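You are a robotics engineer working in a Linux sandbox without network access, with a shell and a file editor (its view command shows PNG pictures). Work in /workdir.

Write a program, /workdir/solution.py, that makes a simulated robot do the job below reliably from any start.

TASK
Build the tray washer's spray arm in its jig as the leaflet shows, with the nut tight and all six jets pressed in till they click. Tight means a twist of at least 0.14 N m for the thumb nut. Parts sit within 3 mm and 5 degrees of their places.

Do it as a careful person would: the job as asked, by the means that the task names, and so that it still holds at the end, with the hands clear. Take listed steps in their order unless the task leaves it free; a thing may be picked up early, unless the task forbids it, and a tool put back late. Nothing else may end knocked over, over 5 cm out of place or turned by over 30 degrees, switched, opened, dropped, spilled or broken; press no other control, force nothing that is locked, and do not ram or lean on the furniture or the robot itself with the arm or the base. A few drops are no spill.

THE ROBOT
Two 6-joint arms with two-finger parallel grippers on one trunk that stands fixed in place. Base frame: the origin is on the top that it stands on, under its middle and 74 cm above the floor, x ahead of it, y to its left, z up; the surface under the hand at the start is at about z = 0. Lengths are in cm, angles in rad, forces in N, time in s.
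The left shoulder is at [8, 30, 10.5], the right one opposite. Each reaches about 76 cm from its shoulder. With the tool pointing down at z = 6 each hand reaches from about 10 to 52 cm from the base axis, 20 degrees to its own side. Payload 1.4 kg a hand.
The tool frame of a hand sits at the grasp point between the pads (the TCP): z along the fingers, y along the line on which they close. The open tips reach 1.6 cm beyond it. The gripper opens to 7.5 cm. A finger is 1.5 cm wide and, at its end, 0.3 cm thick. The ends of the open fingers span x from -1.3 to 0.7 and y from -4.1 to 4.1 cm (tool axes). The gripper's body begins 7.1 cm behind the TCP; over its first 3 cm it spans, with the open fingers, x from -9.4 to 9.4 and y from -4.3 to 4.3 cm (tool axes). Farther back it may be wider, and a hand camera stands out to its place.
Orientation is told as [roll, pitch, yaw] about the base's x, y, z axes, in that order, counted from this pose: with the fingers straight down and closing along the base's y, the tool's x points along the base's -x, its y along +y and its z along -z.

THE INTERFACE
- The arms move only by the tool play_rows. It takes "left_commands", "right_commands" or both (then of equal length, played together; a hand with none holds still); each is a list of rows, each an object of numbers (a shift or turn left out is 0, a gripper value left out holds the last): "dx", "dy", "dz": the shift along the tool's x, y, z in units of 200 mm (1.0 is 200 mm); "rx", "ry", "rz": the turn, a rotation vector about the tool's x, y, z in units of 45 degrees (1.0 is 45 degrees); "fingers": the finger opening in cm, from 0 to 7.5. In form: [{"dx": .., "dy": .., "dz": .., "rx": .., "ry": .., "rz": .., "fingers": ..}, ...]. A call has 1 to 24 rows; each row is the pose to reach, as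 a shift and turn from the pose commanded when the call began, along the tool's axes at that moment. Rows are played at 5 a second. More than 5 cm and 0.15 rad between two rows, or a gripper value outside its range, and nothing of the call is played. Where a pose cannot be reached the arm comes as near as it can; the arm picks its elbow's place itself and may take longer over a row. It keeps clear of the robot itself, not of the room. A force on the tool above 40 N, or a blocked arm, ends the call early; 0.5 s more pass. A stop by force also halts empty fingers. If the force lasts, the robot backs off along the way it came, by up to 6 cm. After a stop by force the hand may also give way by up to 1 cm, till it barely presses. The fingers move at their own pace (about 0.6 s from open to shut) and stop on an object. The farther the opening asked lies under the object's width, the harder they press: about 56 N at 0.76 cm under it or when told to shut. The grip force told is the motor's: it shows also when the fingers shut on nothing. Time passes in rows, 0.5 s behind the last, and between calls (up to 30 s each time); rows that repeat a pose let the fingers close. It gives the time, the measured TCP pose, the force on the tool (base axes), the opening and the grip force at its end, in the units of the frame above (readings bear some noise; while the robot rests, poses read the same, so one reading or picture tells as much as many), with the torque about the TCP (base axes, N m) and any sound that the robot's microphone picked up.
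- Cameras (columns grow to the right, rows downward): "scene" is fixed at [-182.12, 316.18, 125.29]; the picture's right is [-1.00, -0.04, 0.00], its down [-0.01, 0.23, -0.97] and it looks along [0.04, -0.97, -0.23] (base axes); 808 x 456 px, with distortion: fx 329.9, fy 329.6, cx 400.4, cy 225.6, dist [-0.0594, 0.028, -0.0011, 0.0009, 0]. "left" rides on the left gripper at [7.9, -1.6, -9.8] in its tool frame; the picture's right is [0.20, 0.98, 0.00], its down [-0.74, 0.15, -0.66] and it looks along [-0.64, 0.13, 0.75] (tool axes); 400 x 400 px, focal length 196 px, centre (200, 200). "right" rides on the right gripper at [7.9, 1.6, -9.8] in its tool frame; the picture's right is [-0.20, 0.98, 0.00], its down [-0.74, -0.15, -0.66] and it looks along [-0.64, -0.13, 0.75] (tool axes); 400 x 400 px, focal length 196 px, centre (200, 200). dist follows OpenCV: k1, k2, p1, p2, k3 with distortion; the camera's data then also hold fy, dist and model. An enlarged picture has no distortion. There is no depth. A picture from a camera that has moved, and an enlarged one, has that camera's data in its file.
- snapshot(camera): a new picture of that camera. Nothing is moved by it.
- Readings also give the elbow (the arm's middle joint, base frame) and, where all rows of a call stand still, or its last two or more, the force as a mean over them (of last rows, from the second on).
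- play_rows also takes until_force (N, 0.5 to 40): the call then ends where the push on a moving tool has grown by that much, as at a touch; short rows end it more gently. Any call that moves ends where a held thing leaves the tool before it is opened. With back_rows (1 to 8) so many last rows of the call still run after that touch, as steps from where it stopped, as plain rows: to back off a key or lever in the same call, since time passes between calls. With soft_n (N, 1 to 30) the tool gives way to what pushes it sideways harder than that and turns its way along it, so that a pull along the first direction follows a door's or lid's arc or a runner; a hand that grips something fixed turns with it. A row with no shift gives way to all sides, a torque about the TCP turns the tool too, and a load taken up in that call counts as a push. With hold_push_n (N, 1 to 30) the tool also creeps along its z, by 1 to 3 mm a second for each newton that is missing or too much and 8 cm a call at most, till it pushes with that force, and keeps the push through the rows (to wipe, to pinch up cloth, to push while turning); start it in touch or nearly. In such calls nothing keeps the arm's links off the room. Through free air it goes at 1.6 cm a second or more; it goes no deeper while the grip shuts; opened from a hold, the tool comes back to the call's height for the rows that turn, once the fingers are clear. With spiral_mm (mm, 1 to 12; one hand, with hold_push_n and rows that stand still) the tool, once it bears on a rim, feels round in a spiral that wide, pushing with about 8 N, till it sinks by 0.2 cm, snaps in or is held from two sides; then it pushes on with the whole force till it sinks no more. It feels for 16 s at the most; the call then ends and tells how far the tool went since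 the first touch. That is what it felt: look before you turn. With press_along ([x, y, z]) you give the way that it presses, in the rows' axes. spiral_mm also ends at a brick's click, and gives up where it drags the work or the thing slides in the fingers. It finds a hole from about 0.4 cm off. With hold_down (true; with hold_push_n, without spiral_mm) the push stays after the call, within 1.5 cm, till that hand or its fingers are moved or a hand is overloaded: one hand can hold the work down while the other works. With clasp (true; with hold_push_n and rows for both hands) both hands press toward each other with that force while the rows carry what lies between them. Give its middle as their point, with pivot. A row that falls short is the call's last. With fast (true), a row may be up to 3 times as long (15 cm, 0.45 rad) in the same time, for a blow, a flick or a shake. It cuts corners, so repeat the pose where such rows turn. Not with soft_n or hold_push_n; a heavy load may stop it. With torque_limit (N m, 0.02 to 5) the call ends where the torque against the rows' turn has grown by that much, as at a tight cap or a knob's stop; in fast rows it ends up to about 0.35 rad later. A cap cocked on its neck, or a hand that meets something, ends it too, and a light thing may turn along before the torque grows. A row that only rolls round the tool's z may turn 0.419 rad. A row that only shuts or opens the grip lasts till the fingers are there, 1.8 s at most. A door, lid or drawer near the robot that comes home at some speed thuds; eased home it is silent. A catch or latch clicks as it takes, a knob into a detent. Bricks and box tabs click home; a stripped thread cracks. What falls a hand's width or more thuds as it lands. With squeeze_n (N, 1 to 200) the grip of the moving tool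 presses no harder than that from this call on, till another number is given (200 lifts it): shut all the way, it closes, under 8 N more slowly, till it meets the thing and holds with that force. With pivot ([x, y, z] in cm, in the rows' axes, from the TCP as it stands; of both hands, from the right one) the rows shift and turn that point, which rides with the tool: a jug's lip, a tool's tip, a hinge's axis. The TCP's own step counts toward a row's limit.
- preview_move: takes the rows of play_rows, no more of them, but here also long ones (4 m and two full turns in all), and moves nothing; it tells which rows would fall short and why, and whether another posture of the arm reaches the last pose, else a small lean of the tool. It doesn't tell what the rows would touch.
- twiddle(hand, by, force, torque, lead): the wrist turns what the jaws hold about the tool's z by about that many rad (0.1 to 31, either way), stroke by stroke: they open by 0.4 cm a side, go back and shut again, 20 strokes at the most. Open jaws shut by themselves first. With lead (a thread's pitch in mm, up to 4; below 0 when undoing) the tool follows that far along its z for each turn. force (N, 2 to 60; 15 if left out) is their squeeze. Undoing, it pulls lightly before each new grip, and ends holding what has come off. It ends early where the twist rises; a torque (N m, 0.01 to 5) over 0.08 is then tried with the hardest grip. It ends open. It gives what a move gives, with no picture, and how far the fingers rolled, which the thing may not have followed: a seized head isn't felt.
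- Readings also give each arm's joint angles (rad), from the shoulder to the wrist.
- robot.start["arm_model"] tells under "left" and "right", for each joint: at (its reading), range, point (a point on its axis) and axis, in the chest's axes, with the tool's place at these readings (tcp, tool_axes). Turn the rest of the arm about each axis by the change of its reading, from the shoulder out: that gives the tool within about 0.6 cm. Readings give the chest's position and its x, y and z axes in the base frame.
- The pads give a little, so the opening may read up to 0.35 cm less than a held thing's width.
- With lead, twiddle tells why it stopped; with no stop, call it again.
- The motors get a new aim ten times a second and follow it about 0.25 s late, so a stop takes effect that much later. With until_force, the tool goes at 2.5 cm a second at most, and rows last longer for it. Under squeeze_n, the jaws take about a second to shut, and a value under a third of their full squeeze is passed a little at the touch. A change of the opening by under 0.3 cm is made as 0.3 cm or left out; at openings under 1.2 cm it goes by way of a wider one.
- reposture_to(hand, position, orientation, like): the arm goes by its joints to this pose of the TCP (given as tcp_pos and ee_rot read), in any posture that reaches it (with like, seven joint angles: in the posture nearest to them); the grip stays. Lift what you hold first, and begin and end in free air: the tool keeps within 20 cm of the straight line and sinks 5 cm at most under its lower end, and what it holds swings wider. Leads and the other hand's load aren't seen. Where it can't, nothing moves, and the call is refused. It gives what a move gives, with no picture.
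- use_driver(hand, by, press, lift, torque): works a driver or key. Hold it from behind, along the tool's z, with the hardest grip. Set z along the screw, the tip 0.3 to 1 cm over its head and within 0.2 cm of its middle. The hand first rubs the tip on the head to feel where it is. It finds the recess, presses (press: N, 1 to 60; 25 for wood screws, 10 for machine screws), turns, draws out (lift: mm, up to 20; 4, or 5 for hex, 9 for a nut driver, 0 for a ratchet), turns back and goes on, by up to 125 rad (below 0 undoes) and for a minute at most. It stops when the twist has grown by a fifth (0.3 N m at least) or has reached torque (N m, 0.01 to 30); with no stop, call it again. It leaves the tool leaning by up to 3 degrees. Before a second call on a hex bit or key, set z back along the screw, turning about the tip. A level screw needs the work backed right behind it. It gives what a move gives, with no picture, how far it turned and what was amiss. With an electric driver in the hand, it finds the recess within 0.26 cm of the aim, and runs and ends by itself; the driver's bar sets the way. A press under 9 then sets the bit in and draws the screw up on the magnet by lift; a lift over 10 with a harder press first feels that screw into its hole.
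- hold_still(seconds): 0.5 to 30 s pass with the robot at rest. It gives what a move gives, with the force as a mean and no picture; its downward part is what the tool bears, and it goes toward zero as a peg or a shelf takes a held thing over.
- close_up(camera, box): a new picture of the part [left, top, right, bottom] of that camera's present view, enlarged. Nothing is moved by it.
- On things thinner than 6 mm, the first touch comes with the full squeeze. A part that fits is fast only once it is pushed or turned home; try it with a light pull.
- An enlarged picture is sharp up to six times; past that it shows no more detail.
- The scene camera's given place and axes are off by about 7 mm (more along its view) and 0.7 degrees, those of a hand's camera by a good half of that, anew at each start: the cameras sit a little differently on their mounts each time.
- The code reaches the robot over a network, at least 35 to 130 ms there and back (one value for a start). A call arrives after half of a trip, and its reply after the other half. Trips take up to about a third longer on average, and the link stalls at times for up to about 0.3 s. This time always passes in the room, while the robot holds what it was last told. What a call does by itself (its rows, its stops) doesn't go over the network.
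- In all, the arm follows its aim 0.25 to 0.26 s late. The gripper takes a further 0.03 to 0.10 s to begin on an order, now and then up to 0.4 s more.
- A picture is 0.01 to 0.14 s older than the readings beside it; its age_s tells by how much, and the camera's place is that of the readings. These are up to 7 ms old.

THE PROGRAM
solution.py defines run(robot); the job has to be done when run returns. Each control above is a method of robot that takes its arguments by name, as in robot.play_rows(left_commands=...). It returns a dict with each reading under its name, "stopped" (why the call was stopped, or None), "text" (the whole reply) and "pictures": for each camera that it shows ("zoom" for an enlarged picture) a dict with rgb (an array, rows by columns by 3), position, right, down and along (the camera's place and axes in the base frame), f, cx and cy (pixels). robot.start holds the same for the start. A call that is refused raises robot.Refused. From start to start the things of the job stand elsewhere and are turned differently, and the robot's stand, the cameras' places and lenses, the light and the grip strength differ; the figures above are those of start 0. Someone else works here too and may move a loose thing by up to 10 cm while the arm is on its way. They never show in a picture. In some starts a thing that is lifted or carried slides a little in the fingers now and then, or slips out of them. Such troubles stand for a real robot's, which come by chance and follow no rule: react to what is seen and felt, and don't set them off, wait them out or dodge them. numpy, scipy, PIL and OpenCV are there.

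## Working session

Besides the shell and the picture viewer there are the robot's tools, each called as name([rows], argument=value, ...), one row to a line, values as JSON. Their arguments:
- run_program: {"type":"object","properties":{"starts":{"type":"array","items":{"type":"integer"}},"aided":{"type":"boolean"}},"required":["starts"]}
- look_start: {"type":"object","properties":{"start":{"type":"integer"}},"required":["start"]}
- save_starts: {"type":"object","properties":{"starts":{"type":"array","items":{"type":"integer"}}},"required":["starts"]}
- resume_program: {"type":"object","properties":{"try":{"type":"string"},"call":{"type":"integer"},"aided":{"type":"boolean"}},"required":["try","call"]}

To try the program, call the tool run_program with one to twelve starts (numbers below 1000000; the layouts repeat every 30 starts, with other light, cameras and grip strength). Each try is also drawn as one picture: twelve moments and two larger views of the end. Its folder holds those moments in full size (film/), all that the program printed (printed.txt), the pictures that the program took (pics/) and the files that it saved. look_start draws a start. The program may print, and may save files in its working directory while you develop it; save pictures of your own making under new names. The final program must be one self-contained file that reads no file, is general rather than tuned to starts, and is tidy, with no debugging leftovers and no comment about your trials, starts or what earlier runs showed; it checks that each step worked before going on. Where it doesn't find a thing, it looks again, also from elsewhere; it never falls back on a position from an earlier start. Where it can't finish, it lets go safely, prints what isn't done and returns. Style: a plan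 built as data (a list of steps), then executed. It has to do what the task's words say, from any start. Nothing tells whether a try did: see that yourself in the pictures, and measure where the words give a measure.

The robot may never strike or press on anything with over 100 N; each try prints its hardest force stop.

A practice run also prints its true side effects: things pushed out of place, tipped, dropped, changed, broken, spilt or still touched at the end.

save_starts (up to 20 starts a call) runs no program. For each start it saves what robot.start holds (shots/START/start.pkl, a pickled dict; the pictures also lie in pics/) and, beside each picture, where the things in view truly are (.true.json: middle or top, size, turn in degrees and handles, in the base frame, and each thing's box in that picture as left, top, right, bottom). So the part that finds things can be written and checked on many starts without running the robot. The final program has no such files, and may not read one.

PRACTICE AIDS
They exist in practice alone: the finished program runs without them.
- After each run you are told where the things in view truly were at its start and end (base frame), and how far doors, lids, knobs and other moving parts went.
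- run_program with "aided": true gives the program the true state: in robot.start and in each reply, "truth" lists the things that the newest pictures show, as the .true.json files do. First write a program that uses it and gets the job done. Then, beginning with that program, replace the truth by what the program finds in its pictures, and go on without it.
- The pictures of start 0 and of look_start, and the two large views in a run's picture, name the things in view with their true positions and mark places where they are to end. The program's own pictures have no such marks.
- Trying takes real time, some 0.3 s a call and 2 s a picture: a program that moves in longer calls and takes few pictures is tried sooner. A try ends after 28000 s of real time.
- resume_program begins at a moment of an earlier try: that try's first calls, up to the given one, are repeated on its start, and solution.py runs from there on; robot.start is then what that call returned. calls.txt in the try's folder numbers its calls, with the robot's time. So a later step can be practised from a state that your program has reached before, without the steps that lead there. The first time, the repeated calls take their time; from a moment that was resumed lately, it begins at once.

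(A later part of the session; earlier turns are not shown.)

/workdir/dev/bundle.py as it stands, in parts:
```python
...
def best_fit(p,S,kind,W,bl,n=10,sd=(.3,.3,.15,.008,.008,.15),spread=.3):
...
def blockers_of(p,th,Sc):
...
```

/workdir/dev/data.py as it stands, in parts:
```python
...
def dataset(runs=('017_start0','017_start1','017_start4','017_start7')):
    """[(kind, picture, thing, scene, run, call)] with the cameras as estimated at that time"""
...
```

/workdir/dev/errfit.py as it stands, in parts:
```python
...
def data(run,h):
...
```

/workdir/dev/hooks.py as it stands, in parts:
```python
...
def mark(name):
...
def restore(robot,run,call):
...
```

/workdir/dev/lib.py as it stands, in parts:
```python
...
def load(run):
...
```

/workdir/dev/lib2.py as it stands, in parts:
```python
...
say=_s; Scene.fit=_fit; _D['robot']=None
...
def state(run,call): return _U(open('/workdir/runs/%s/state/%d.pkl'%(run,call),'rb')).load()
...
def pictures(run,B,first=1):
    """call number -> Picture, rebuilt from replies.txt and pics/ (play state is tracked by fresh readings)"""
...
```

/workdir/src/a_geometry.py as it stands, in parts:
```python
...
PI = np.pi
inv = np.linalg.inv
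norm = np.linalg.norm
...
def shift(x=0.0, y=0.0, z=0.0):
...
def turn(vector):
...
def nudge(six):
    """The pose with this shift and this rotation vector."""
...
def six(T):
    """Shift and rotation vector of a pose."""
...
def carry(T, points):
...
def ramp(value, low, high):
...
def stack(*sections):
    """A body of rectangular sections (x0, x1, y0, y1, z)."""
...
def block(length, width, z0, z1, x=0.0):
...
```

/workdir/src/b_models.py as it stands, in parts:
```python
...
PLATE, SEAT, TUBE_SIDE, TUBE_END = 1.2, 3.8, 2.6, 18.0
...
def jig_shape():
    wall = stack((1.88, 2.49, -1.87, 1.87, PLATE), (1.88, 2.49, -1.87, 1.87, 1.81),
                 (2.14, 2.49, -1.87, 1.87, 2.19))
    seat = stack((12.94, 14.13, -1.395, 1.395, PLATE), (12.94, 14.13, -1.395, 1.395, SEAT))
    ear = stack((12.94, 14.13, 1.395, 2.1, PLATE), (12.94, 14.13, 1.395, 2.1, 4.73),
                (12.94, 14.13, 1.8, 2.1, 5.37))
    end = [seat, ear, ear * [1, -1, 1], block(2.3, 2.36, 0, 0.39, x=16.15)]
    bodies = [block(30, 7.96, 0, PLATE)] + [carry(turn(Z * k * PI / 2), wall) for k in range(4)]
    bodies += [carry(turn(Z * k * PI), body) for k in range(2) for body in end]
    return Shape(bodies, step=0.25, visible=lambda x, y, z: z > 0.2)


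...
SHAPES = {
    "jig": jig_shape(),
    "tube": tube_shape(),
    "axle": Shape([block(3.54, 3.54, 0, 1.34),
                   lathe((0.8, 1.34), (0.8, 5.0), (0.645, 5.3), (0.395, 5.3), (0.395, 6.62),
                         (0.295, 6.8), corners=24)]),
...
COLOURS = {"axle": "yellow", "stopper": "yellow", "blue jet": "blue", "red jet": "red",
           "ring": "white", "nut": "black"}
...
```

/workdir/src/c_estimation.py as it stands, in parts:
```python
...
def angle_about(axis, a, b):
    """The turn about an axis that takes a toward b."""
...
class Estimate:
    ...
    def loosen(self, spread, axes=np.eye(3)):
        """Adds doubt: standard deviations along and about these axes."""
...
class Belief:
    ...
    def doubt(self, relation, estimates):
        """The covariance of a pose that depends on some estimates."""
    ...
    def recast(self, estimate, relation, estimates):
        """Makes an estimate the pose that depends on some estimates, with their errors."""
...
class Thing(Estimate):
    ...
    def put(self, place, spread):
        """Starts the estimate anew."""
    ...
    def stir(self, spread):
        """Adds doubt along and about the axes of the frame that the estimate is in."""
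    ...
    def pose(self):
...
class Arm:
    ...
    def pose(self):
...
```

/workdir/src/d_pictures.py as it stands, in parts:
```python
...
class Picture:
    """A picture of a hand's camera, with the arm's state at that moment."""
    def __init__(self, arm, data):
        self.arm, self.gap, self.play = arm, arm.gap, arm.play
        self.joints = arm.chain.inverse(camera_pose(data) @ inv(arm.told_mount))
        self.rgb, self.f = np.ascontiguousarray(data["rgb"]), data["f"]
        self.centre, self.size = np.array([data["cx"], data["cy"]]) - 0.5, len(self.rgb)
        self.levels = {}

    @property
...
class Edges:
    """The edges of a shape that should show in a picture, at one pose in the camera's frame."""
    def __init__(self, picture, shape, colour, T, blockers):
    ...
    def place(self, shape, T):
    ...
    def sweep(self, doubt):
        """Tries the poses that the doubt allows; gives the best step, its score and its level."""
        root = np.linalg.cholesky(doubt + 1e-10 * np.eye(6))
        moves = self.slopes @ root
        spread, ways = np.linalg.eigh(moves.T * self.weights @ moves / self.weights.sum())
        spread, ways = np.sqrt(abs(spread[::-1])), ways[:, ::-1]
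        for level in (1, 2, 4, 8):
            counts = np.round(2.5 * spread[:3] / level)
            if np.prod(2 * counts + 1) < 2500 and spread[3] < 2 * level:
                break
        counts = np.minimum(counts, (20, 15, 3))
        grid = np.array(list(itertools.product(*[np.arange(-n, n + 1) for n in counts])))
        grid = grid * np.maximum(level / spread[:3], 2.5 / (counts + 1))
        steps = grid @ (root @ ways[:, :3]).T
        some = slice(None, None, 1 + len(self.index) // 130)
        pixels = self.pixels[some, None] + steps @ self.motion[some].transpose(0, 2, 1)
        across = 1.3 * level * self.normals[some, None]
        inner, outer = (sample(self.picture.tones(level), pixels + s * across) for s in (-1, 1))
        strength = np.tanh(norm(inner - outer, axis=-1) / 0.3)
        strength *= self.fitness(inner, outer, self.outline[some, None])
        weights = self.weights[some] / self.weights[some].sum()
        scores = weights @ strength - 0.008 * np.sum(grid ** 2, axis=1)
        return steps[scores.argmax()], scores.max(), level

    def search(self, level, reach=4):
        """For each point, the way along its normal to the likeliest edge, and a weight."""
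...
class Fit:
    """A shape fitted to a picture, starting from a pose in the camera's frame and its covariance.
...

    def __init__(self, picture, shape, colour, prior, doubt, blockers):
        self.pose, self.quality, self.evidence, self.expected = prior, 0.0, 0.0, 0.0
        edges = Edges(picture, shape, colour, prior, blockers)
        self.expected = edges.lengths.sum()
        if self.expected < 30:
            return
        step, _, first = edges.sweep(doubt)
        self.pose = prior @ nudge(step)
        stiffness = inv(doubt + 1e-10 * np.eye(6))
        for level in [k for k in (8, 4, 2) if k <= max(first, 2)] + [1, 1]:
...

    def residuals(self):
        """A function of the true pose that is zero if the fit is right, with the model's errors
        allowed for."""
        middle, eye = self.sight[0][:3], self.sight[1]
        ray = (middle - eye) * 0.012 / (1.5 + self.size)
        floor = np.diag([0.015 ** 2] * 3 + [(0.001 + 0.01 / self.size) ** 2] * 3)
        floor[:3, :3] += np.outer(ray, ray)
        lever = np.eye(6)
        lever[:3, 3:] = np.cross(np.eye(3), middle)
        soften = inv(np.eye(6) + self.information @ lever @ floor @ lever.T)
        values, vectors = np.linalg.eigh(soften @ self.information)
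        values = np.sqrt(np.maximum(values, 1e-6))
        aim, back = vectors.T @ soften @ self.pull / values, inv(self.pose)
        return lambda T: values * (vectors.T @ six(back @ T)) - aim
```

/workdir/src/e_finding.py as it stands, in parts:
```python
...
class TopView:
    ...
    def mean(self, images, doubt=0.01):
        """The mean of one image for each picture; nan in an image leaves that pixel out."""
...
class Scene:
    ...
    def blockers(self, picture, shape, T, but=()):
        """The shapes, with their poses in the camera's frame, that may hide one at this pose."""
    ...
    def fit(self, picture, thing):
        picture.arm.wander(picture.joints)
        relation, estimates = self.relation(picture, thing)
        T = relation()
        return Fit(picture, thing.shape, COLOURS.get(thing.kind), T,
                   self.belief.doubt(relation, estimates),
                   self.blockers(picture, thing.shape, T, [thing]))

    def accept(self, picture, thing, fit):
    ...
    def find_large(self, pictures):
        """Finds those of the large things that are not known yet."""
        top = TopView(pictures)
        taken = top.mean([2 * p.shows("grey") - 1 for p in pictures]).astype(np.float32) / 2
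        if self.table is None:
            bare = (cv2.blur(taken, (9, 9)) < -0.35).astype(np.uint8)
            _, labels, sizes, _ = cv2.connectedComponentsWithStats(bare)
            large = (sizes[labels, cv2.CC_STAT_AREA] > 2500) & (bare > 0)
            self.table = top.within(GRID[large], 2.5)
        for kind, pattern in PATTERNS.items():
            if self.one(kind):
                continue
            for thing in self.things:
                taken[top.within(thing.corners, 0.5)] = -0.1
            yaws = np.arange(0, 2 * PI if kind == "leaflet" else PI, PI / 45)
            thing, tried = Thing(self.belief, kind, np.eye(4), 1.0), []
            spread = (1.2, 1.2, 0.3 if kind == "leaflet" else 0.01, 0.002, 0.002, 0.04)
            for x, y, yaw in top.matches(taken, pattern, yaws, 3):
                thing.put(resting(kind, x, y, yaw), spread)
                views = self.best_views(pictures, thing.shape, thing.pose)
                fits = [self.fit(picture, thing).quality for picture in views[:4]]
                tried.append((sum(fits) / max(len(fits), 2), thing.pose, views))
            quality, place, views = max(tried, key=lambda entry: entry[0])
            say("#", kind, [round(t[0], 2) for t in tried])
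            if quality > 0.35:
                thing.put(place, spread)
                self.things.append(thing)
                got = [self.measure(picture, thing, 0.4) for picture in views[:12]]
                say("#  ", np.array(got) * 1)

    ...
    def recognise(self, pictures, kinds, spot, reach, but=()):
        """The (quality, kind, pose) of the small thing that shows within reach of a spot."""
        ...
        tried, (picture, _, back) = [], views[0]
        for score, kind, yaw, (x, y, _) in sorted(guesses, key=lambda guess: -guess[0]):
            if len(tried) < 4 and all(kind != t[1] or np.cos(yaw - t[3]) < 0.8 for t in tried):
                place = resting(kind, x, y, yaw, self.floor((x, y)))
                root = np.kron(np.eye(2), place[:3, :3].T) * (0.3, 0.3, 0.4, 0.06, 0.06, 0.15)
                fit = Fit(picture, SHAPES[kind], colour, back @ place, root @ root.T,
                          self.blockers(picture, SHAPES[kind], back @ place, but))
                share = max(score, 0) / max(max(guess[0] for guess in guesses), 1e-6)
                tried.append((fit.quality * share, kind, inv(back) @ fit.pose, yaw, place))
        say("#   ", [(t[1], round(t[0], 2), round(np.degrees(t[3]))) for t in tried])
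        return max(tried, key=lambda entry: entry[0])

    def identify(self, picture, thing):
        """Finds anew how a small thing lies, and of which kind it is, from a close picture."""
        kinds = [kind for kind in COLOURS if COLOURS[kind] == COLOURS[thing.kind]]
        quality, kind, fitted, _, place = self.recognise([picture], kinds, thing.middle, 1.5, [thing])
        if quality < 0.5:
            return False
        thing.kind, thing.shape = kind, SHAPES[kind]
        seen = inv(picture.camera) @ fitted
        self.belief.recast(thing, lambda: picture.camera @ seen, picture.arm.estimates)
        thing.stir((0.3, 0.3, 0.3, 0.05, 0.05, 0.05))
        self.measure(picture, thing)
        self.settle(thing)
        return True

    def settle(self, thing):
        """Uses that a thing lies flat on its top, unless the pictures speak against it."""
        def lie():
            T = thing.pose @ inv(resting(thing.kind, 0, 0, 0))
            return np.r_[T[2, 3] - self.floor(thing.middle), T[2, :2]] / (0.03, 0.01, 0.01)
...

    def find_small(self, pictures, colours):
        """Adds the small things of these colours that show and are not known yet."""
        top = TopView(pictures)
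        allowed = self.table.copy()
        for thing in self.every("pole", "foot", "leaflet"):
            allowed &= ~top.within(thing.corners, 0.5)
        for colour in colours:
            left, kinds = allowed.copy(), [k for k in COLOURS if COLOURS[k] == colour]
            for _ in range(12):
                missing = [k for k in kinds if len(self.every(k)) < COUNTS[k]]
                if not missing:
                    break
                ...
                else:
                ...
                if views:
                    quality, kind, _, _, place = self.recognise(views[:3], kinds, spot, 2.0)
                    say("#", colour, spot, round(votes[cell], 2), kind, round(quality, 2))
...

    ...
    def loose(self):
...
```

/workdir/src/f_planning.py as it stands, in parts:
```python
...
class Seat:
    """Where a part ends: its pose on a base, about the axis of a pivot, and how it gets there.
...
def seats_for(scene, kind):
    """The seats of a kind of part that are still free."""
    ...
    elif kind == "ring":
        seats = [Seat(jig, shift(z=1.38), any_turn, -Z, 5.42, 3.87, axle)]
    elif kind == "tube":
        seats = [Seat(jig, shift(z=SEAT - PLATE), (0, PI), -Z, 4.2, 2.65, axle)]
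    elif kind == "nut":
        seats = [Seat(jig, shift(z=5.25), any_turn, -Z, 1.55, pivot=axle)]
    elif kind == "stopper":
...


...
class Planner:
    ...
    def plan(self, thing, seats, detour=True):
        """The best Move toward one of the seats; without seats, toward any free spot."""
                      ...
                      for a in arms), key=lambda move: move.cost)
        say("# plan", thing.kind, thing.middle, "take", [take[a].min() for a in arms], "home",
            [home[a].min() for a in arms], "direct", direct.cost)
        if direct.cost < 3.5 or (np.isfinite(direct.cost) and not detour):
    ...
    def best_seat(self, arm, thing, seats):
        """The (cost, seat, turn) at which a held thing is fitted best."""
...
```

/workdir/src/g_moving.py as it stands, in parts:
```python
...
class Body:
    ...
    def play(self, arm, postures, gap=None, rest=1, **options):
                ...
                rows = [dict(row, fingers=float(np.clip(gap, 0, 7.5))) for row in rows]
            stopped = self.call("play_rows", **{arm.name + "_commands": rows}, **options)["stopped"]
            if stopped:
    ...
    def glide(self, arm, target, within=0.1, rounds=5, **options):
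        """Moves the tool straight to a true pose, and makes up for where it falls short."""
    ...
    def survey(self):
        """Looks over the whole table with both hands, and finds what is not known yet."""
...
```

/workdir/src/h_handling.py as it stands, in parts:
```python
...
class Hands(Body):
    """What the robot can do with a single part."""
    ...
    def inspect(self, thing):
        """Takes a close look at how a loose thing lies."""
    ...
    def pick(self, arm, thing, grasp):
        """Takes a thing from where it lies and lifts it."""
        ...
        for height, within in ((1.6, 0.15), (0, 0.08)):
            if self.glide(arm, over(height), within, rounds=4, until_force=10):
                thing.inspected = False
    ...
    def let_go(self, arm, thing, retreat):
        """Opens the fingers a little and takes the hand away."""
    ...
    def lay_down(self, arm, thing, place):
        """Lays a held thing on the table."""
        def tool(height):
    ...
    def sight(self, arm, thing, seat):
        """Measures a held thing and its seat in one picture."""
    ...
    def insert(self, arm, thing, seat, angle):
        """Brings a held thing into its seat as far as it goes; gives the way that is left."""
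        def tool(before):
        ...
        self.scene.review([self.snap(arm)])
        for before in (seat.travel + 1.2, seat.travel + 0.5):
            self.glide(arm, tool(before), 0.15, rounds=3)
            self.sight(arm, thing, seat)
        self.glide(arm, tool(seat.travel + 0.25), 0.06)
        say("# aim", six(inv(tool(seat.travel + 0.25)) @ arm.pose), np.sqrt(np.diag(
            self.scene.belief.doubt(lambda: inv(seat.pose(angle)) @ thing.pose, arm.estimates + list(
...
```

View /tmp/m.png

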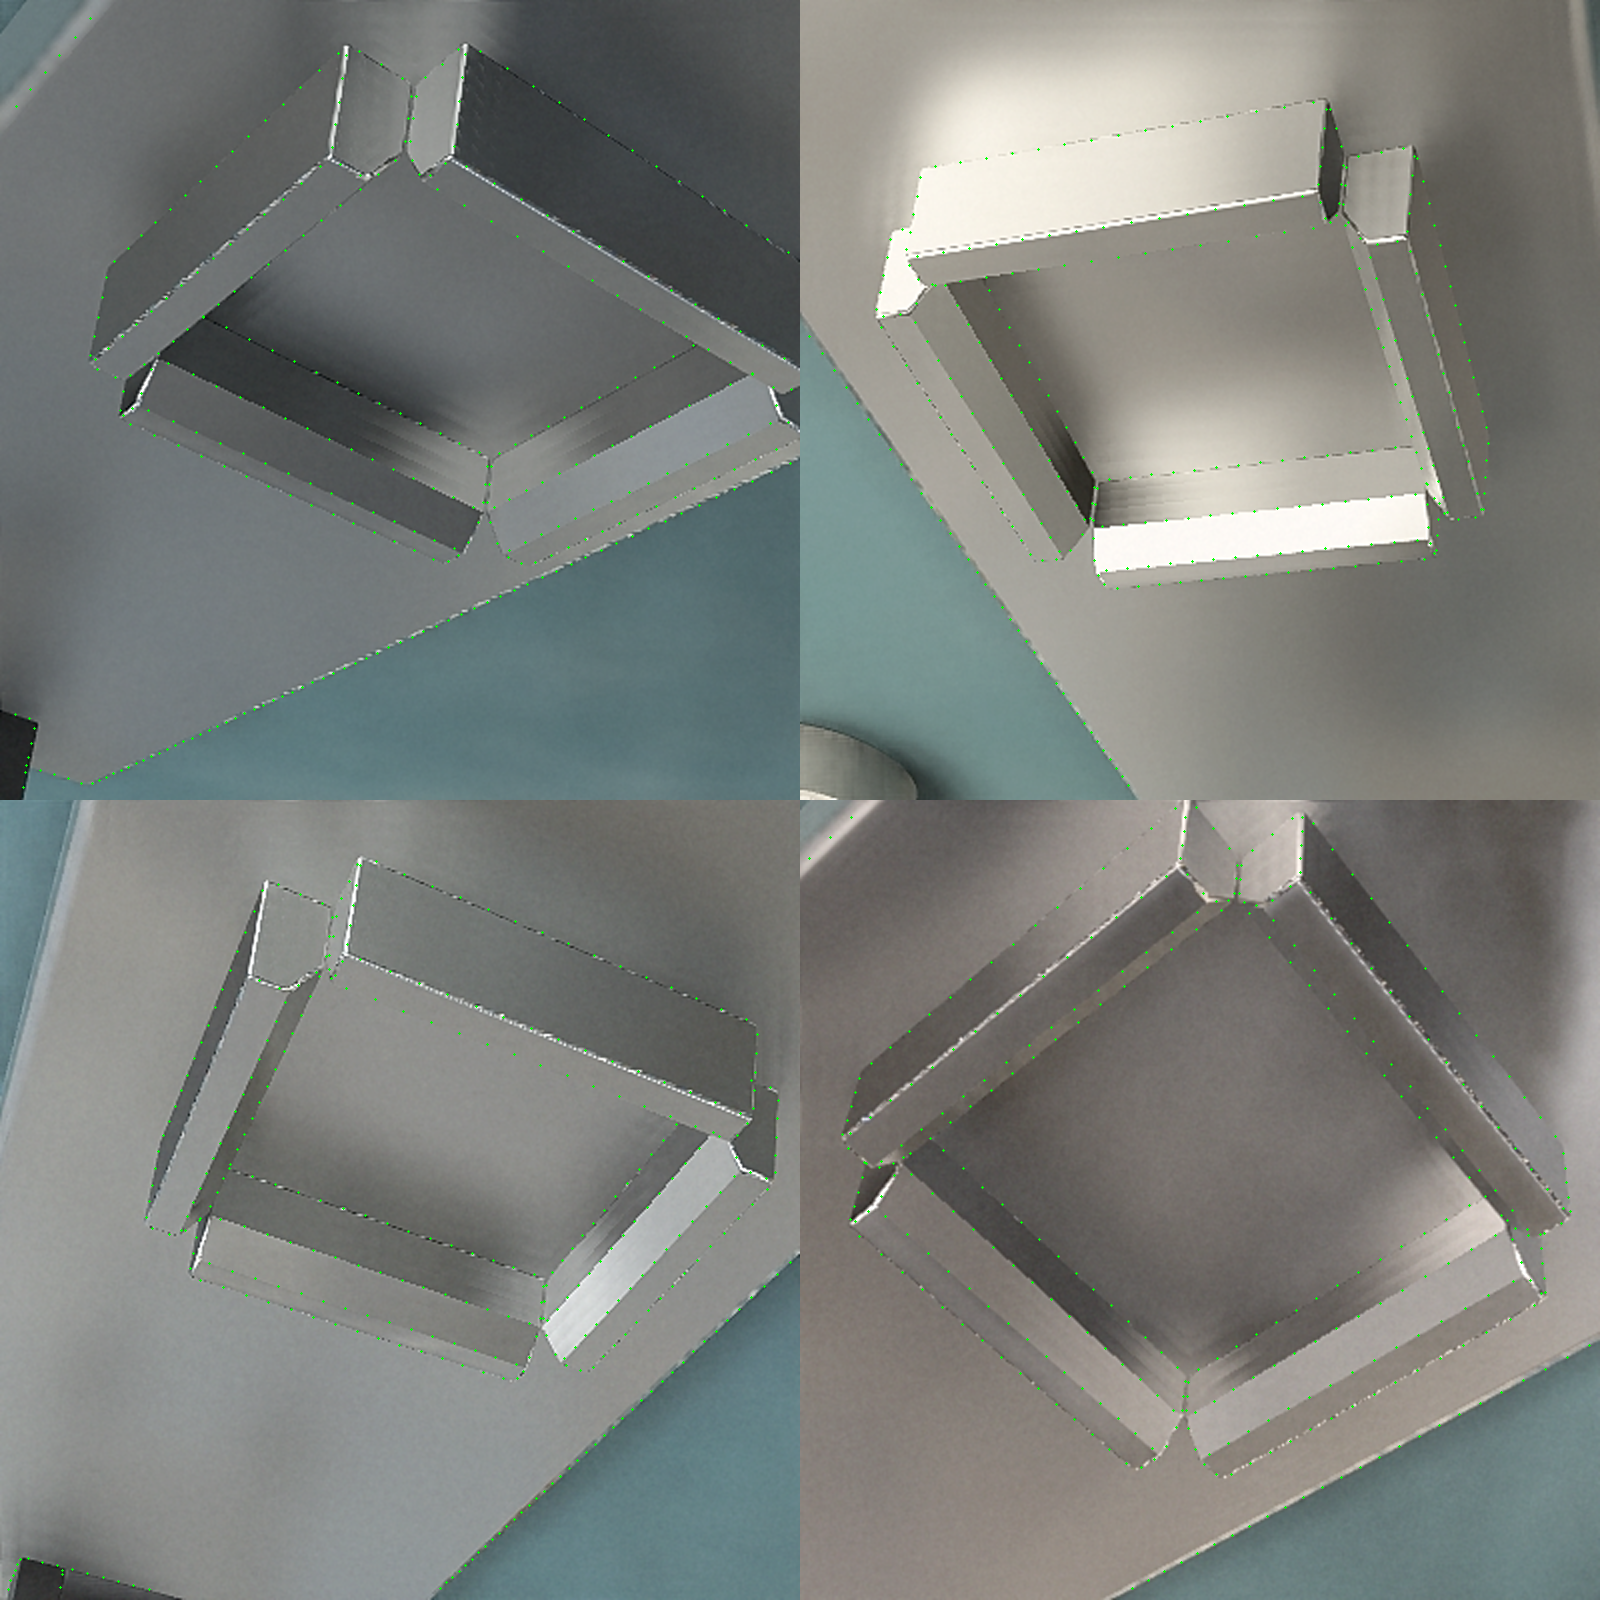

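```bash
cd /workdir && python - <<'EOF'
p='/workdir/src/b_models.py'; s=open(p).read()
a=s.index('    wall = stack((1.88'); b=s.index('    bodies += [carry(turn(Z * k * PI), body)')
s=s[:a]+'''    wall = stack((1.86, 2.45, -1.845, 1.845, PLATE), (1.86, 2.45, -1.845, 1.845, 1.81),
                 (2.11, 2.45, -1.845, 1.845, 2.19))
    seat = stack((12.8, 13.97, -1.37, 1.37, PLATE), (12.8, 13.97, -1.37, 1.37, SEAT - 0.02))
    ear = stack((12.8, 13.97, 1.37, 2.05, PLATE), (12.8, 13.97, 1.37, 2.05, 4.71),
                (12.8, 13.97, 1.775, 2.05, 5.31))
    end = [seat, ear, ear * [1, -1, 1], block(2.28, 2.35, 0, 0.42, x=15.95)]
    bodies = [block(29.61, 7.87, 0, PLATE)] + [carry(turn(Z * k * PI / 2), wall) for k in range(4)]
'''+s[b:]
open(p,'w').write(s)
p='/workdir/src/e_finding.py'; s=open(p).read()
s=s.replace('spread = (1.2, 1.2, 0.3 if kind == "leaflet" else 0.01, 0.002, 0.002, 0.04)','spread = (1.2, 1.2, 0.01 if kind in ("jig", "tube") else 0.3, 0.002, 0.002, 0.04)')
open(p,'w').write(s)
EOF
cat > /tmp/mkref.py <<'EOF'
exec(open('/workdir/dev/bundle.py').read().split("if __name__")[0])
out=[]
for kind,p,th,Sc,r,n,W in dataset():
    bl=blockers_of(p,th,Sc); p.cam=shift(z=-.17)@p.cam; f=best_fit(p,th.shape,kind,W,bl,10)
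    root=np.diag([.2,.2,.2,.02,.02,.02]); f=Fit(p,th.shape,COLOURS.get(kind),f.pose,root@root.T,bl)
    if f.quality>.6: out.append((kind,dict(rgb=p.rgb,f=p.f,centre=p.centre,cast=p.arm.cast,cam=p.cam),f.pose,[(next((kk for kk in SHAPES if SHAPES[kk] is s),s),T) for s,T in bl],f.quality))
pickle.dump(out,open('/tmp/ref.pkl','wb')); print(len(out))
EOF
cat > dev/bench.py <<'EOF'
exec(open('/workdir/dev/lib.py').read())
class A: pass
rng=np.random.default_rng(0); R=collections.defaultdict(list); t0=time.time(); n=0
sds={'a':(.12,.12,.12,.015,.015,.03),'b':(.35,.35,.3,.06,.06,.15)}
for k,d,T,bl,q in pickle.load(open('/tmp/ref.pkl','rb')):
    p=Picture.__new__(Picture); p.arm=A(); p.arm.cast=d['cast']; p.rgb,p.f,p.centre,p.cam,p.size,p.levels=d['rgb'],d['f'],d['centre'],d['cam'],400,{}
    bl=[(SHAPES[s] if isinstance(s,str) else s,W) for s,W in bl]; S=SHAPES[k]
    for name,sd in sds.items():
        sd=np.array(sd)
        if k in('jig','tube'): sd=sd*[1,1,1,.2,.1,.1]
        root=np.kron(np.eye(2),(p.cam@T)[:3,:3].T)*sd
        for _ in range(2):
            T0=T@nudge(root@np.clip(rng.normal(0,1.3,6),-2.5,2.5)); f=Fit(p,S,COLOURS.get(k),T0,root@root.T,bl); n+=1
            e=Edges(p,S,None,T,bl); u=e.pixels.copy(); nn=e.normals.copy(); e.place(S,f.pose)
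            if 'jet' in k or k in('ring','nut'):
                a=angle_about(Z,X,(inv(T)@f.pose)[:3,0]); e.place(S,f.pose@turn(-Z*a))
            err=np.sqrt(np.mean((np.sum((e.pixels-u)*nn,1)/e.scale)**2)); R[k,name].append((err,f.quality/q))
for name in sds: print(name,'; '.join('%s %d%% (bad q %.2f)'%(k,100*np.mean(v[:,0]>.03),np.median(v[v[:,0]>.03,1]) if (v[:,0]>.03).any() else 0) for (k,nm),v in ((kk,np.array(v)) for kk,v in R.items()) if nm==name))
print('ms',(time.time()-t0)/n*1000)
EOF
export OMP_NUM_THREADS=1; python /tmp/mkref.py; python dev/bench.py
```

```text
186
a tube 0% (bad q 0.00); stopper 0% (bad q 0.00); blue jet 1% (bad q 0.34); red jet 0% (bad q 0.00); jig 2% (bad q 0.32); axle 13% (bad q 0.86); ring 0% (bad q 0.00); nut 0% (bad q 0.00)
b tube 3% (bad q 0.78); stopper 8% (bad q 0.99); blue jet 1% (bad q 0.15); red jet 0% (bad q 0.00); jig 10% (bad q 0.81); axle 50% (bad q 0.76); ring 0% (bad q 0.00); nut 6% (bad q 1.03)
ms 23.977046371788106
```

```bash
cd /workdir && python - <<'EOF'
p='/workdir/src/d_pictures.py'; s=open(p).read()
a=s.index('    def __init__(self, picture, shape, colour, prior, doubt, blockers):\n        self.pose, self.quality'); b=s.index('    def residuals(self)')
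s=s[:a]+'''    def __init__(self, picture, shape, colour, prior, doubt, blockers, start=np.zeros(6)):
        self.pose, self.quality, self.evidence, self.strain = prior @ nudge(start), 0.0, 0.0, 0.0
        edges = Edges(picture, shape, colour, self.pose, blockers)
        self.expected = edges.lengths.sum()
        if self.expected < 30:
            return
        step, first, self.untried = edges.sweep(doubt)
        self.pose = self.pose @ nudge(step)
        stiffness = inv(doubt + 1e-10 * np.eye(6))
        for level in [k for k in (8, 4, 2) if k <= max(first, 2)] + [1, 1]:
            edges = Edges(picture, shape, colour, self.pose, blockers)
            if edges.lengths.sum() < 30:
                return
            for reach in (4, 3):
                ways, strength = edges.search(level, reach)
                J, step, astray = edges.slopes, np.zeros(6), six(inv(prior) @ self.pose)
                for width in (4, 2, 1.2):
                    misses = ways - J @ step
                    weights = strength * edges.weights / (0.5 * level) ** 2
                    weights = weights / (1 + (misses / (width * level)) ** 2) ** 2
                    self.information = J.T * weights @ J
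                    step = np.linalg.solve(self.information + stiffness,
                                           J.T @ (weights * ways) - stiffness @ astray)
                self.pose = self.pose @ nudge(step)
                edges.place(shape, self.pose)
        misses = ways - J @ step
        self.pull = J.T @ (weights * misses)
        found = ramp(strength, 0.1, 0.4) / (1 + (misses / (0.8 + 0.02 * edges.scale)) ** 4)
        self.quality = found @ edges.weights / edges.weights.sum()
        self.evidence = found @ edges.lengths
        self.strain = (astray + step) @ stiffness @ (astray + step)
        self.size = norm(edges.points.std(0))
        self.sight = inv(self.pose) @ np.r_[edges.points.mean(0), 1], inv(self.pose)[:3, 3]

    @classmethod
    def best(cls, *problem):
        """The best of the fits that start from the prior and from poses round it."""
        fits = [cls(*problem)]
        if fits[0].quality:
            fits += [cls(*problem, sign * step) for step in fits[0].untried for sign in (-1, 1)]
        return max(fits, key=lambda fit: fit.quality - 0.001 * fit.strain)

'''+s[b:]
s=s.replace('''        """Tries the poses that the doubt allows; gives the best step, its score and its level."""''','''        """Tries poses along the three main ways of the doubt; gives the best step, its level of
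        detail, and steps along the other ways that matter."""''')
s=s.replace("        return steps[scores.argmax()], scores.max(), level","        return steps[scores.argmax()], level, 1.6 * (root @ ways).T[2:][spread[2:] > 0.8]")
open(p,'w').write(s)
EOF
sed -i 's/f=Fit(p,S,COL/f=Fit.best(p,S,COL/' dev/bench.py; export OMP_NUM_THREADS=1; python dev/bench.py
```

```text
a tube 0% (bad q 0.00); stopper 0% (bad q 0.00); blue jet 1% (bad q 0.94); red jet 0% (bad q 0.00); jig 7% (bad q 1.06); axle 3% (bad q 0.82); ring 0% (bad q 0.00); nut 0% (bad q 0.00)
b tube 0% (bad q 0.00); stopper 10% (bad q 1.02); blue jet 1% (bad q 0.15); red jet 0% (bad q 0.00); jig 0% (bad q 0.00); axle 23% (bad q 0.81); ring 0% (bad q 0.00); nut 6% (bad q 1.03)
ms 101.64634739198992
```

```bash
cd /workdir && python - <<'EOF'
p='/workdir/src/d_pictures.py'; s=open(p).read()
s=s.replace('ray = (middle - eye) * 0.012 / (1.5 + self.size)','ray = (middle - eye) * 0.02 / (1.5 + self.size)')
open(p,'w').write(s)
p='/workdir/src/e_finding.py'; s=open(p).read()
s=s.replace('''        return Fit(picture, thing.shape, COLOURS.get(thing.kind), T,
                   self.belief.doubt(relation, estimates),
                   self.blockers(picture, thing.shape, T, [thing]))''','''        doubt = 2 * self.belief.doubt(relation, estimates) + np.diag(np.repeat([0.04, 0.004], 3) ** 2)
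        return (Fit.best if picture.enlarged else Fit)(
            picture, thing.shape, COLOURS.get(thing.kind), T, doubt,
            self.blockers(picture, thing.shape, T, [thing]))''')
a=s.index('    def identify'); b=s.index('    def find_small(self')
s=s[:a]+'''    def identify(self, picture, thing):
        """Finds anew of which kind a small thing is, and how it lies, from a close picture."""
        kinds = [kind for kind in COLOURS if COLOURS[kind] == COLOURS[thing.kind]]
        _, thing.kind, place = self.recognise([picture], kinds, thing.middle, 1.5, [thing])
        thing.shape, tried = SHAPES[thing.kind], []
        for raised, tilt, handicap in ((0, 0.005, 1), (0.4, 0.2, 0.9)):
            spread = (0.4, 0.4, 0.02 + raised, tilt, tilt, 0.15)
            thing.put(shift(z=raised) @ place, spread)
            fit = self.fit(picture, thing)
            tried.append((handicap * fit.quality, fit, thing.value, spread))
        quality, fit, place, spread = max(tried, key=lambda entry: entry[0])
        thing.put(place, spread)
        thing.stir((1, 1, 0, 0, 0, 0.5))
        if quality > 0.5:
            self.accept(picture, thing, fit)
        return quality > 0.5

'''+s[b:]
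s=s.replace('tried.append((fit.quality * share, kind, inv(back) @ fit.pose, yaw, place))','tried.append((fit.quality * share, kind, place, yaw))')
s=s.replace('''        return max(tried, key=lambda entry: entry[0])

    def identify''','''        return max(tried, key=lambda entry: entry[0])[:3]

    def identify''').replace('quality, kind, _, _, place = self.recognise','quality, kind, place = self.recognise')
s=s.replace('''say("#   ", [(t[1], round(t[0], 2), round(np.degrees(t[3]))) for t in tried])''','''say("#   ", ["%s %.2f %d" % (t[1], t[0], np.degrees(t[3])) for t in tried])''').replace('[round(t[0], 2) for t in tried]','np.array([t[0] for t in tried])')
open(p,'w').write(s)
p='/workdir/src/d_pictures.py'; s=open(p).read()
s=s.replace("        self.levels = {}\n","        self.levels, self.enlarged = {}, self.f > 0.6 * self.size\n")
open(p,'w').write(s)
p='/workdir/src/f_planning.py'; s=open(p).read()
s=s.replace('''[take[a].min() for a in arms], "home",
            [home[a].min() for a in arms]''','''np.array([take[a].min() for a in arms]), "home",
            np.array([home[a].min() for a in arms])''')
s=s.replace('Seat(jig, shift(z=1.38), any_turn, -Z, 5.42, 3.87, axle)','Seat(jig, shift(z=1.4), any_turn, -Z, 5.4, 3.9, axle)').replace('(0, PI), -Z, 4.2, 2.65, axle)','(0, PI), -Z, 4.2, 2.7, axle)').replace('Seat(jig, shift(z=5.25), any_turn, -Z, 1.55, pivot=axle)','Seat(jig, shift(z=5.3), any_turn, -Z, 1.5, pivot=axle)')
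open(p,'w').write(s)
EOF
cat > /tmp/t9.py <<'EOF'
exec(open('/workdir/dev/lib2.py').read())
B=state('016_start0',147); S=B.scene
for t in S.things: print(t.kind,t.middle,t.seat is not None)
EOF
python /tmp/t9.py | grep -E 'ring|axle|tube'
```

```text
tube [11.62  1.6   1.31] False
axle [32.43  8.85  4.49] True
ring [32.58  8.75  9.01] True
```

```bash
cd /workdir && cat >> src/h_handling.py <<'EOF'

    def way_left(self, arm, thing, seat, angle, expected=0.0):
        """Looks how far a thing that was let go is from the end of its seat; inf if it is not there."""
        scene, others = self.scene, list(dict.fromkeys([seat.base, seat.pivot]))
        scene.belief.recast(thing, lambda: seat.pose(angle, expected), others)
        thing.loosen(np.r_[0.04 + 0.25 * abs(seat.way), np.full(3, 0.02 / thing.shape.radius)])
        if not self.sight(arm, thing, seat):
            return np.inf
        say("# way left", six(inv(seat.pose(angle)) @ thing.pose))
        return (seat.pose(angle) - thing.pose)[:3, 3] @ seat.direction
EOF
cat > /tmp/x2.py <<'EOF'
def dofit(B,kind):
    for _ in range(4):
        th=[t for t in B.scene.loose() if t.kind==kind][0]
        if not th.inspected: B.inspect(th)
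        seats=seats_for(B.scene,kind); m=B.planner.plan(th,seats)
        B.pick(m.arm,th,m.grasp)
        if m.spot is not None: B.lay_down(m.arm,th,m.spot); continue
        c,seat,angle=B.planner.best_seat(m.arm,th,seats)
        left=B.insert(m.arm,th,seat,angle); say('LEFT',left); B.last=m.arm,th,seat,angle; mark('inserted')
        return B.last
EOF
cat > /tmp/x4.py <<'EOF'
def run(robot):
    try:
        B=Hands(robot); B.survey(); mark('surveyed')
        for kind in ('axle','ring','tube'):
            arm,th,seat,angle=dofit(B,kind)
            B.let_go(arm,th,-seat.direction*(seat.travel+1.5)); th.seat=seat; B.way_left(arm,th,seat,angle); mark(kind)
        dofit(B,'nut')
    except Exception: print(traceback.format_exc()[-600:])
EOF
python dev/build.py /tmp/x2.py /tmp/x4.py
```

```text
1831 lines
```

run_program(starts=[0])

```text
start 0: the program ran to its end; ended at 141 s after 118 calls; force stops 0; side effects: none; picture: runs/018_start0/film.png
truly, at the start (base frame, cm): spray tube middle [11.8, 1.8, 1.3], turned 87.0 degrees; end stopper middle [51.2, 44.3, 1.0], turned 132.0 degrees; end stopper middle [38.3, -16.0, 1.0], turned 174.0 degrees; thumb nut middle [44.9, -27.0, 0.8], turned 40.0 degrees; blue jet middle [38.9, 29.6, 1.0], turned -179.0 degrees; blue jet middle [35.2, 45.2, 1.0], turned -163.0 degrees; blue jet middle [34.9, 39.1, 1.0], turned -56.0 degrees; red jet middle [45.9, 37.0, 1.1], turned -100.0 degrees; jet holder middle [27.5, 40.0, 1.2], turned -90.0 degrees; leaflet middle [59.7, -0.3, 13.3], turned -91.0 degrees
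truly, at the end (base frame, cm): brass axle middle [32.5, 9.0, 4.6], turned -90.0 degrees; bearing ring middle [18.1, -15.9, 0.6], turned -141.0 degrees; spray tube middle [11.8, 1.8, 1.3], turned 87.0 degrees; end stopper middle [38.3, -16.0, 1.0], turned 174.0 degrees; leaflet middle [59.7, -0.3, 13.3], turned -91.0 degrees
Traceback (most recent call last):
  File "solution.py", line 1827, in run
    arm,th,seat,angle=dofit(B,kind)
                      ~~~~~^^^^^^^^
  File "solution.py", line 1816, in dofit
    B.pick(m.arm,th,m.grasp)
    ~~~~~~^^^^^^^^^^^^^^^^^^
  File "solution.py", line 1648, in pick
    raise Trouble("the fingers have met something")
<run_path>.Trouble: the fingers have met something
```

```bash
cd /workdir && cat > dev/lg.sh <<'EOF'
#!/bin/bash
# lg.sh RUN FROM [TO] [grep-out pattern]
awk -v a=$2 -v b=${3:-99999} '$1>=a && $1<=b' /workdir/runs/$1/log.txt | grep -v -E "${4:-^$}" | sed -E 's/ +/ /g; s/\[ /[/g; s/ \]/]/g; s/-0\. /0 /g; s/0\. /0 /g; s/ # / /' | cut -c1-150
EOF
cat > dev/rp.sh <<'EOF'
#!/bin/bash
# rp.sh RUN FROM TO ARM
awk -v a=$2 -v b=$3 '$1>=a && $1<=b' /workdir/runs/$1/replies.txt | python3 -c "
import sys,re
for l in sys.stdin:
    p=l.strip().split(' | '); other='right' if '$4'=='left' else 'left'
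    print(' '.join(x.replace('$4_','').replace('finger_','') for x in p if not x.startswith((other+'_','chest','$4_joint','$4_elbow','$4 joints','$4_mean'))).replace(', ',',').replace('_commands','').replace('play_rows ','')[:${5:-260}])"
EOF
chmod +x dev/*.sh; dev/lg.sh 018_start0 57; dev/rp.sh 018_start0 114 118 left
```

```text
58 fit jig q 0.79 ev 1212/1619 strain 7.3 [0.21 0.19 0.02 -0.01 0.69 -0.3]
58 fit tube q 0.93 ev 443/481 strain 1.2 [-0.04 -0.12 0.04 0.09 0.1 0.13]
59 ['axle 0.58 0', 'stopper 0.21 300', 'axle 0.55 75', 'stopper 0.22 255']
59 fit axle q 0.64 ev 919/1306 strain 10.0 [0.08 0.03 -0.23 -0.04 -0.67 7.91]
59 fit axle q 0.56 ev 756/1383 strain 2.0 [0.14 -0.26 -0.73 -2.32 -0.78 7.42]
59 plan axle [26.08 -1.76 3.39] take [0 0.06] home [0 0.] direct 0.00
59 route 2.20 0 2 [2.42 5.]
60 route 2.90 0 2 [5. 1.25]
63 fit axle q 0.69 ev 1287/1787 strain 5.5 [0.08 -0.44 0 -0.35 0.2 -0.16]
69 fit axle q 0.70 ev 1209/1648 strain 2.6 [-0.04 -0.18 0.02 -0.06 0.12 0.]
74 fit axle q 0.73 ev 1196/1610 strain 1.3 [0.03 -0.14 0.04 -0.1 0.01 -0.12]
75 at grasp [0 0.01 0.05 0 0 -0.]
76 grip axle 1.52 1.60 [0 0 -0.05 0 0 0.]
79 fit axle q 0.74 ev 1007/1339 strain 0.6 [0.03 0.03 -0.06 -0.51 0.41 -0.18]
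79 route 2.80 0 2 [2.07 1.17]
82 fit axle q 0.80 ev 1064/1321 strain 0.6 [-0.01 -0.02 -0.03 -0.06 0.19 -0.21]
83 fit jig q 0.81 ev 902/1120 strain 3.7 [0.11 0.02 0 -0.07 0.44 0.01]
86 fit axle q 0.75 ev 1179/1495 strain 4.7 [-0.02 0.02 0.01 0.69 0.55 -0.02]
86 fit jig q 0.86 ev 2199/2579 strain 3.4 [0 0.02 -0.04 0.5 0.22 -0.05]
90 fit axle q 0.73 ev 1140/1495 strain 3.6 [-0.02 0.01 0.01 0.44 0.51 -0.]
90 fit jig q 0.90 ev 2244/2448 strain 3.1 [0 -0.05 0 0.38 0.16 -0.03]
95 aim [0.06 -0.07 0.06 0 0 -0.] [0.06 0.06 0.07 0 0 0.]
95 MARK aimed clock 104 real 89
96 adv left 1.18 lead 0.29 [0.04 0.02 0 0 0 -0.] [-0.4 1.1 -2.]
97 adv left 0.96 lead 0.37 [-0.07 0.11 0 0 0 -0.] [0.6 0.3 -1.5]
98 adv left 0.80 lead 0.51 [-0.05 0.07 0 0 0 0.] [0.4 1.1 -1.1]
99 adv left 0.46 lead 0.47 [-0.07 0.04 0 0 0 0.] [0.9 -0.6 -1.4]
100 adv left 0.15 lead 0.46 [-0.05 0.04 0 0 0 0.] [-0.1 -0.9 -1.5]
101 adv left -0.09 lead 0.82 [-0.02 0.02 0 0 0 0.] [0.8 -0.6 1.5]
102 adv left -0.11 lead 1.19 [-0.03 0.02 0 0 0 0.] [2.8 -1.7 4.3]
103 adv left -0.12 lead 1.55 [-0.02 0.01 0 -0.01 -0.01 0.] [2.3 -1.9 5.9]
104 LEFT -0.12
104 MARK inserted clock 113 real 97
107 fit axle q 0.67 ev 1123/1450 strain 20.5 [0.11 -0.06 0.24 -1.4 -1.92 -0.68]
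107 fit jig q 0.91 ev 2407/2816 strain 10.7 [-0.04 0.06 -0.19 0.91 0.5 0.01]
107 way left [0 0 0.22 0.01 -0.01 -0.]
107 MARK axle clock 116 real 99
107 route 2.60 0 2 [0.37 5.]
108 route 1.30 0 2 [5. 5.]
111 ['ring 0.85 0']
111 fit ring q 0.85 ev 1351/1658 strain 0.2 [0 0 0.02 -0.14 0.21 0.18]
111 fit ring q 0.85 ev 1360/1709 strain 0.4 [0 0 -0.39 -0.16 0.25 0.84]
111 plan ring [17.88 -16.29 0.6] take [0.06 0.] home [0.9 1.16] direct 0.96
111 route 1.40 0 2 [5. 5.]
112 route 4.60 0 2 [5. 2.55]
116 fit ring q 0.93 ev 1676/1868 strain 1.7 [-0.04 -0.04 0.24 -0.66 0.07 -0.16]
114 {'commands': 12} clock: 137.3 tcp_pos: [17.55,-16.67,6.78] ee_rot: [-0.051,-0.265,-1.527] force: [-2.5,5.5,-0.9] ft_torque: [-0.03,0.02,-0.02] gap: 5.2 force: 0.1
115 {'commands': 2} clock: 138.3 tcp_pos: [17.34,-16.48,6.13] ee_rot: [-0.05,-0.255,-1.531] force: [0.8,-2.1,0.3] ft_torque: [0.02,0.03,0.01] gap: 5.2 force: 0.0
116 close_up {'camera': 'left','box': [161,115,233,187]} 5.55 times; it has an f,cx and cy of its own
117 {'commands': 2} clock: 139.4 tcp_pos: [17.27,-16.54,6.29] ee_rot: [-0.056,-0.257,-1.536] force: [-1.4,3.5,-0.4] ft_torque: [0.0,0.01,0.04] gap: 5.2 force: 0.1
118 {'commands': 3,'until_force': 10} clock: 141.0 tcp_pos: [17.25,-16.62,4.67] ee_rot: [-0.056,-0.257,-1.538] force: [1.3,-5.1,1.6] ft_torque: [0.02,0.0,0.05] gap: 5.2 force: 0.0 stopped in row 3 (left hand): the force on the tool changed by as much as was as
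```

```bash
cd /workdir && python - <<'EOF'
p='/workdir/src/h_handling.py'; s=open(p).read()
s=s.replace("rounds=4, until_force=10)","rounds=4, until_force=20)")
a=s.index('    def way_left(self')
s=s[:a]+'''    def is_seated(self, arm, thing, seat, angle, before=0.0, doubt=0.02):
        """Whether a thing that was let go shows at its seat, so far before the end."""
        others = list(dict.fromkeys([seat.base, seat.pivot]))
        self.scene.belief.recast(thing, lambda: seat.pose(angle, before), others)
        thing.loosen(np.r_[np.where(seat.way, doubt, 0.04), 0.003, 0.003, 0.02 / thing.shape.radius])
        found = self.sight(arm, thing, seat)
        say("# seated", found, six(inv(seat.pose(angle)) @ thing.pose))
        return found
'''
s=s.replace('''        for before in (seat.travel + 1.2, seat.travel + 0.5):
            self.glide(arm, tool(before), 0.15, rounds=3)
            self.sight(arm, thing, seat)
        self.glide(arm, tool(seat.travel + 0.25), 0.06)
''','''        self.sight(arm, thing, seat)
        for before in (0.9, 0.6, 0.4, 0.25, 0.25, 0.25):
            self.glide(arm, tool(seat.travel + before), 0.05, rounds=2)
            self.sight(arm, thing, seat)
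            miss = np.cross((tool(0) - arm.pose)[:3, 3], seat.direction)
            say("# miss", norm(miss))
            if before < 0.5 and norm(miss) < 0.06:
                break
''')
open(p,'w').write(s)
EOF
cat > /tmp/x4.py <<'EOF'
def run(robot):
    try:
        B=restore(robot,'018_start0',107); arm,th,seat,angle=B.last; B.is_seated(arm,th,seat,angle)
        for kind in ('ring','tube'):
            arm,th,seat,angle=dofit(B,kind)
            B.let_go(arm,th,-seat.direction*(seat.travel+1.5)); th.seat=seat; B.is_seated(arm,th,seat,angle); mark(kind)
        dofit(B,'nut')
    except Exception: print(traceback.format_exc()[-600:])
EOF
python dev/build.py /tmp/x2.py /tmp/x4.py; sed -n '105,109p' runs/018_start0/calls.txt; sed -n '105,109p' runs/018_start0/replies.txt | cut -c1-30
```

```text
1834 lines
105 114.4 s play_rows
106 115.6 s play_rows
107 115.6 s close_up
108 120.3 s play_rows
109 123.0 s play_rows
105 play_rows {'left_commands'
106 play_rows {'left_commands'
107 close_up {'camera': 'left'
108 play_rows {'left_commands'
109 play_rows {'right_commands
```

resume_program(try="018_start0", call=107)

```text
start 0: the program ran to its end; ended at 322 s after 191 calls; force stops 0; side effects: spray nut is still touched; picture: runs/019_start0/film.png
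truly, at the start (base frame, cm): spray tube middle [11.8, 1.8, 1.3], turned 87.0 degrees; end stopper middle [51.2, 44.3, 1.0], turned 132.0 degrees; end stopper middle [38.3, -16.0, 1.0], turned 174.0 degrees; thumb nut middle [44.9, -27.0, 0.8], turned 40.0 degrees; blue jet middle [38.9, 29.6, 1.0], turned -179.0 degrees; blue jet middle [35.2, 45.2, 1.0], turned -163.0 degrees; blue jet middle [34.9, 39.1, 1.0], turned -56.0 degrees; red jet middle [45.9, 37.0, 1.1], turned -100.0 degrees; jet holder middle [27.5, 40.0, 1.2], turned -90.0 degrees; leaflet middle [59.7, -0.3, 13.3], turned -91.0 degrees
truly, at the end (base frame, cm): brass axle middle [32.5, 9.0, 4.6], turned -90.0 degrees; bearing ring middle [32.4, 9.0, 3.2], turned -70.0 degrees; spray tube middle [32.4, 8.9, 5.1], turned 90.0 degrees; end stopper middle [38.3, -16.0, 1.0], turned 174.0 degrees; thumb nut middle [32.4, 9.0, 8.1], turned -93.0 degrees; leaflet middle [59.7, -0.3, 13.3], turned -91.0 degrees; jet holder middle [27.5, 40.0, 1.2], turned -90.0 degrees
```

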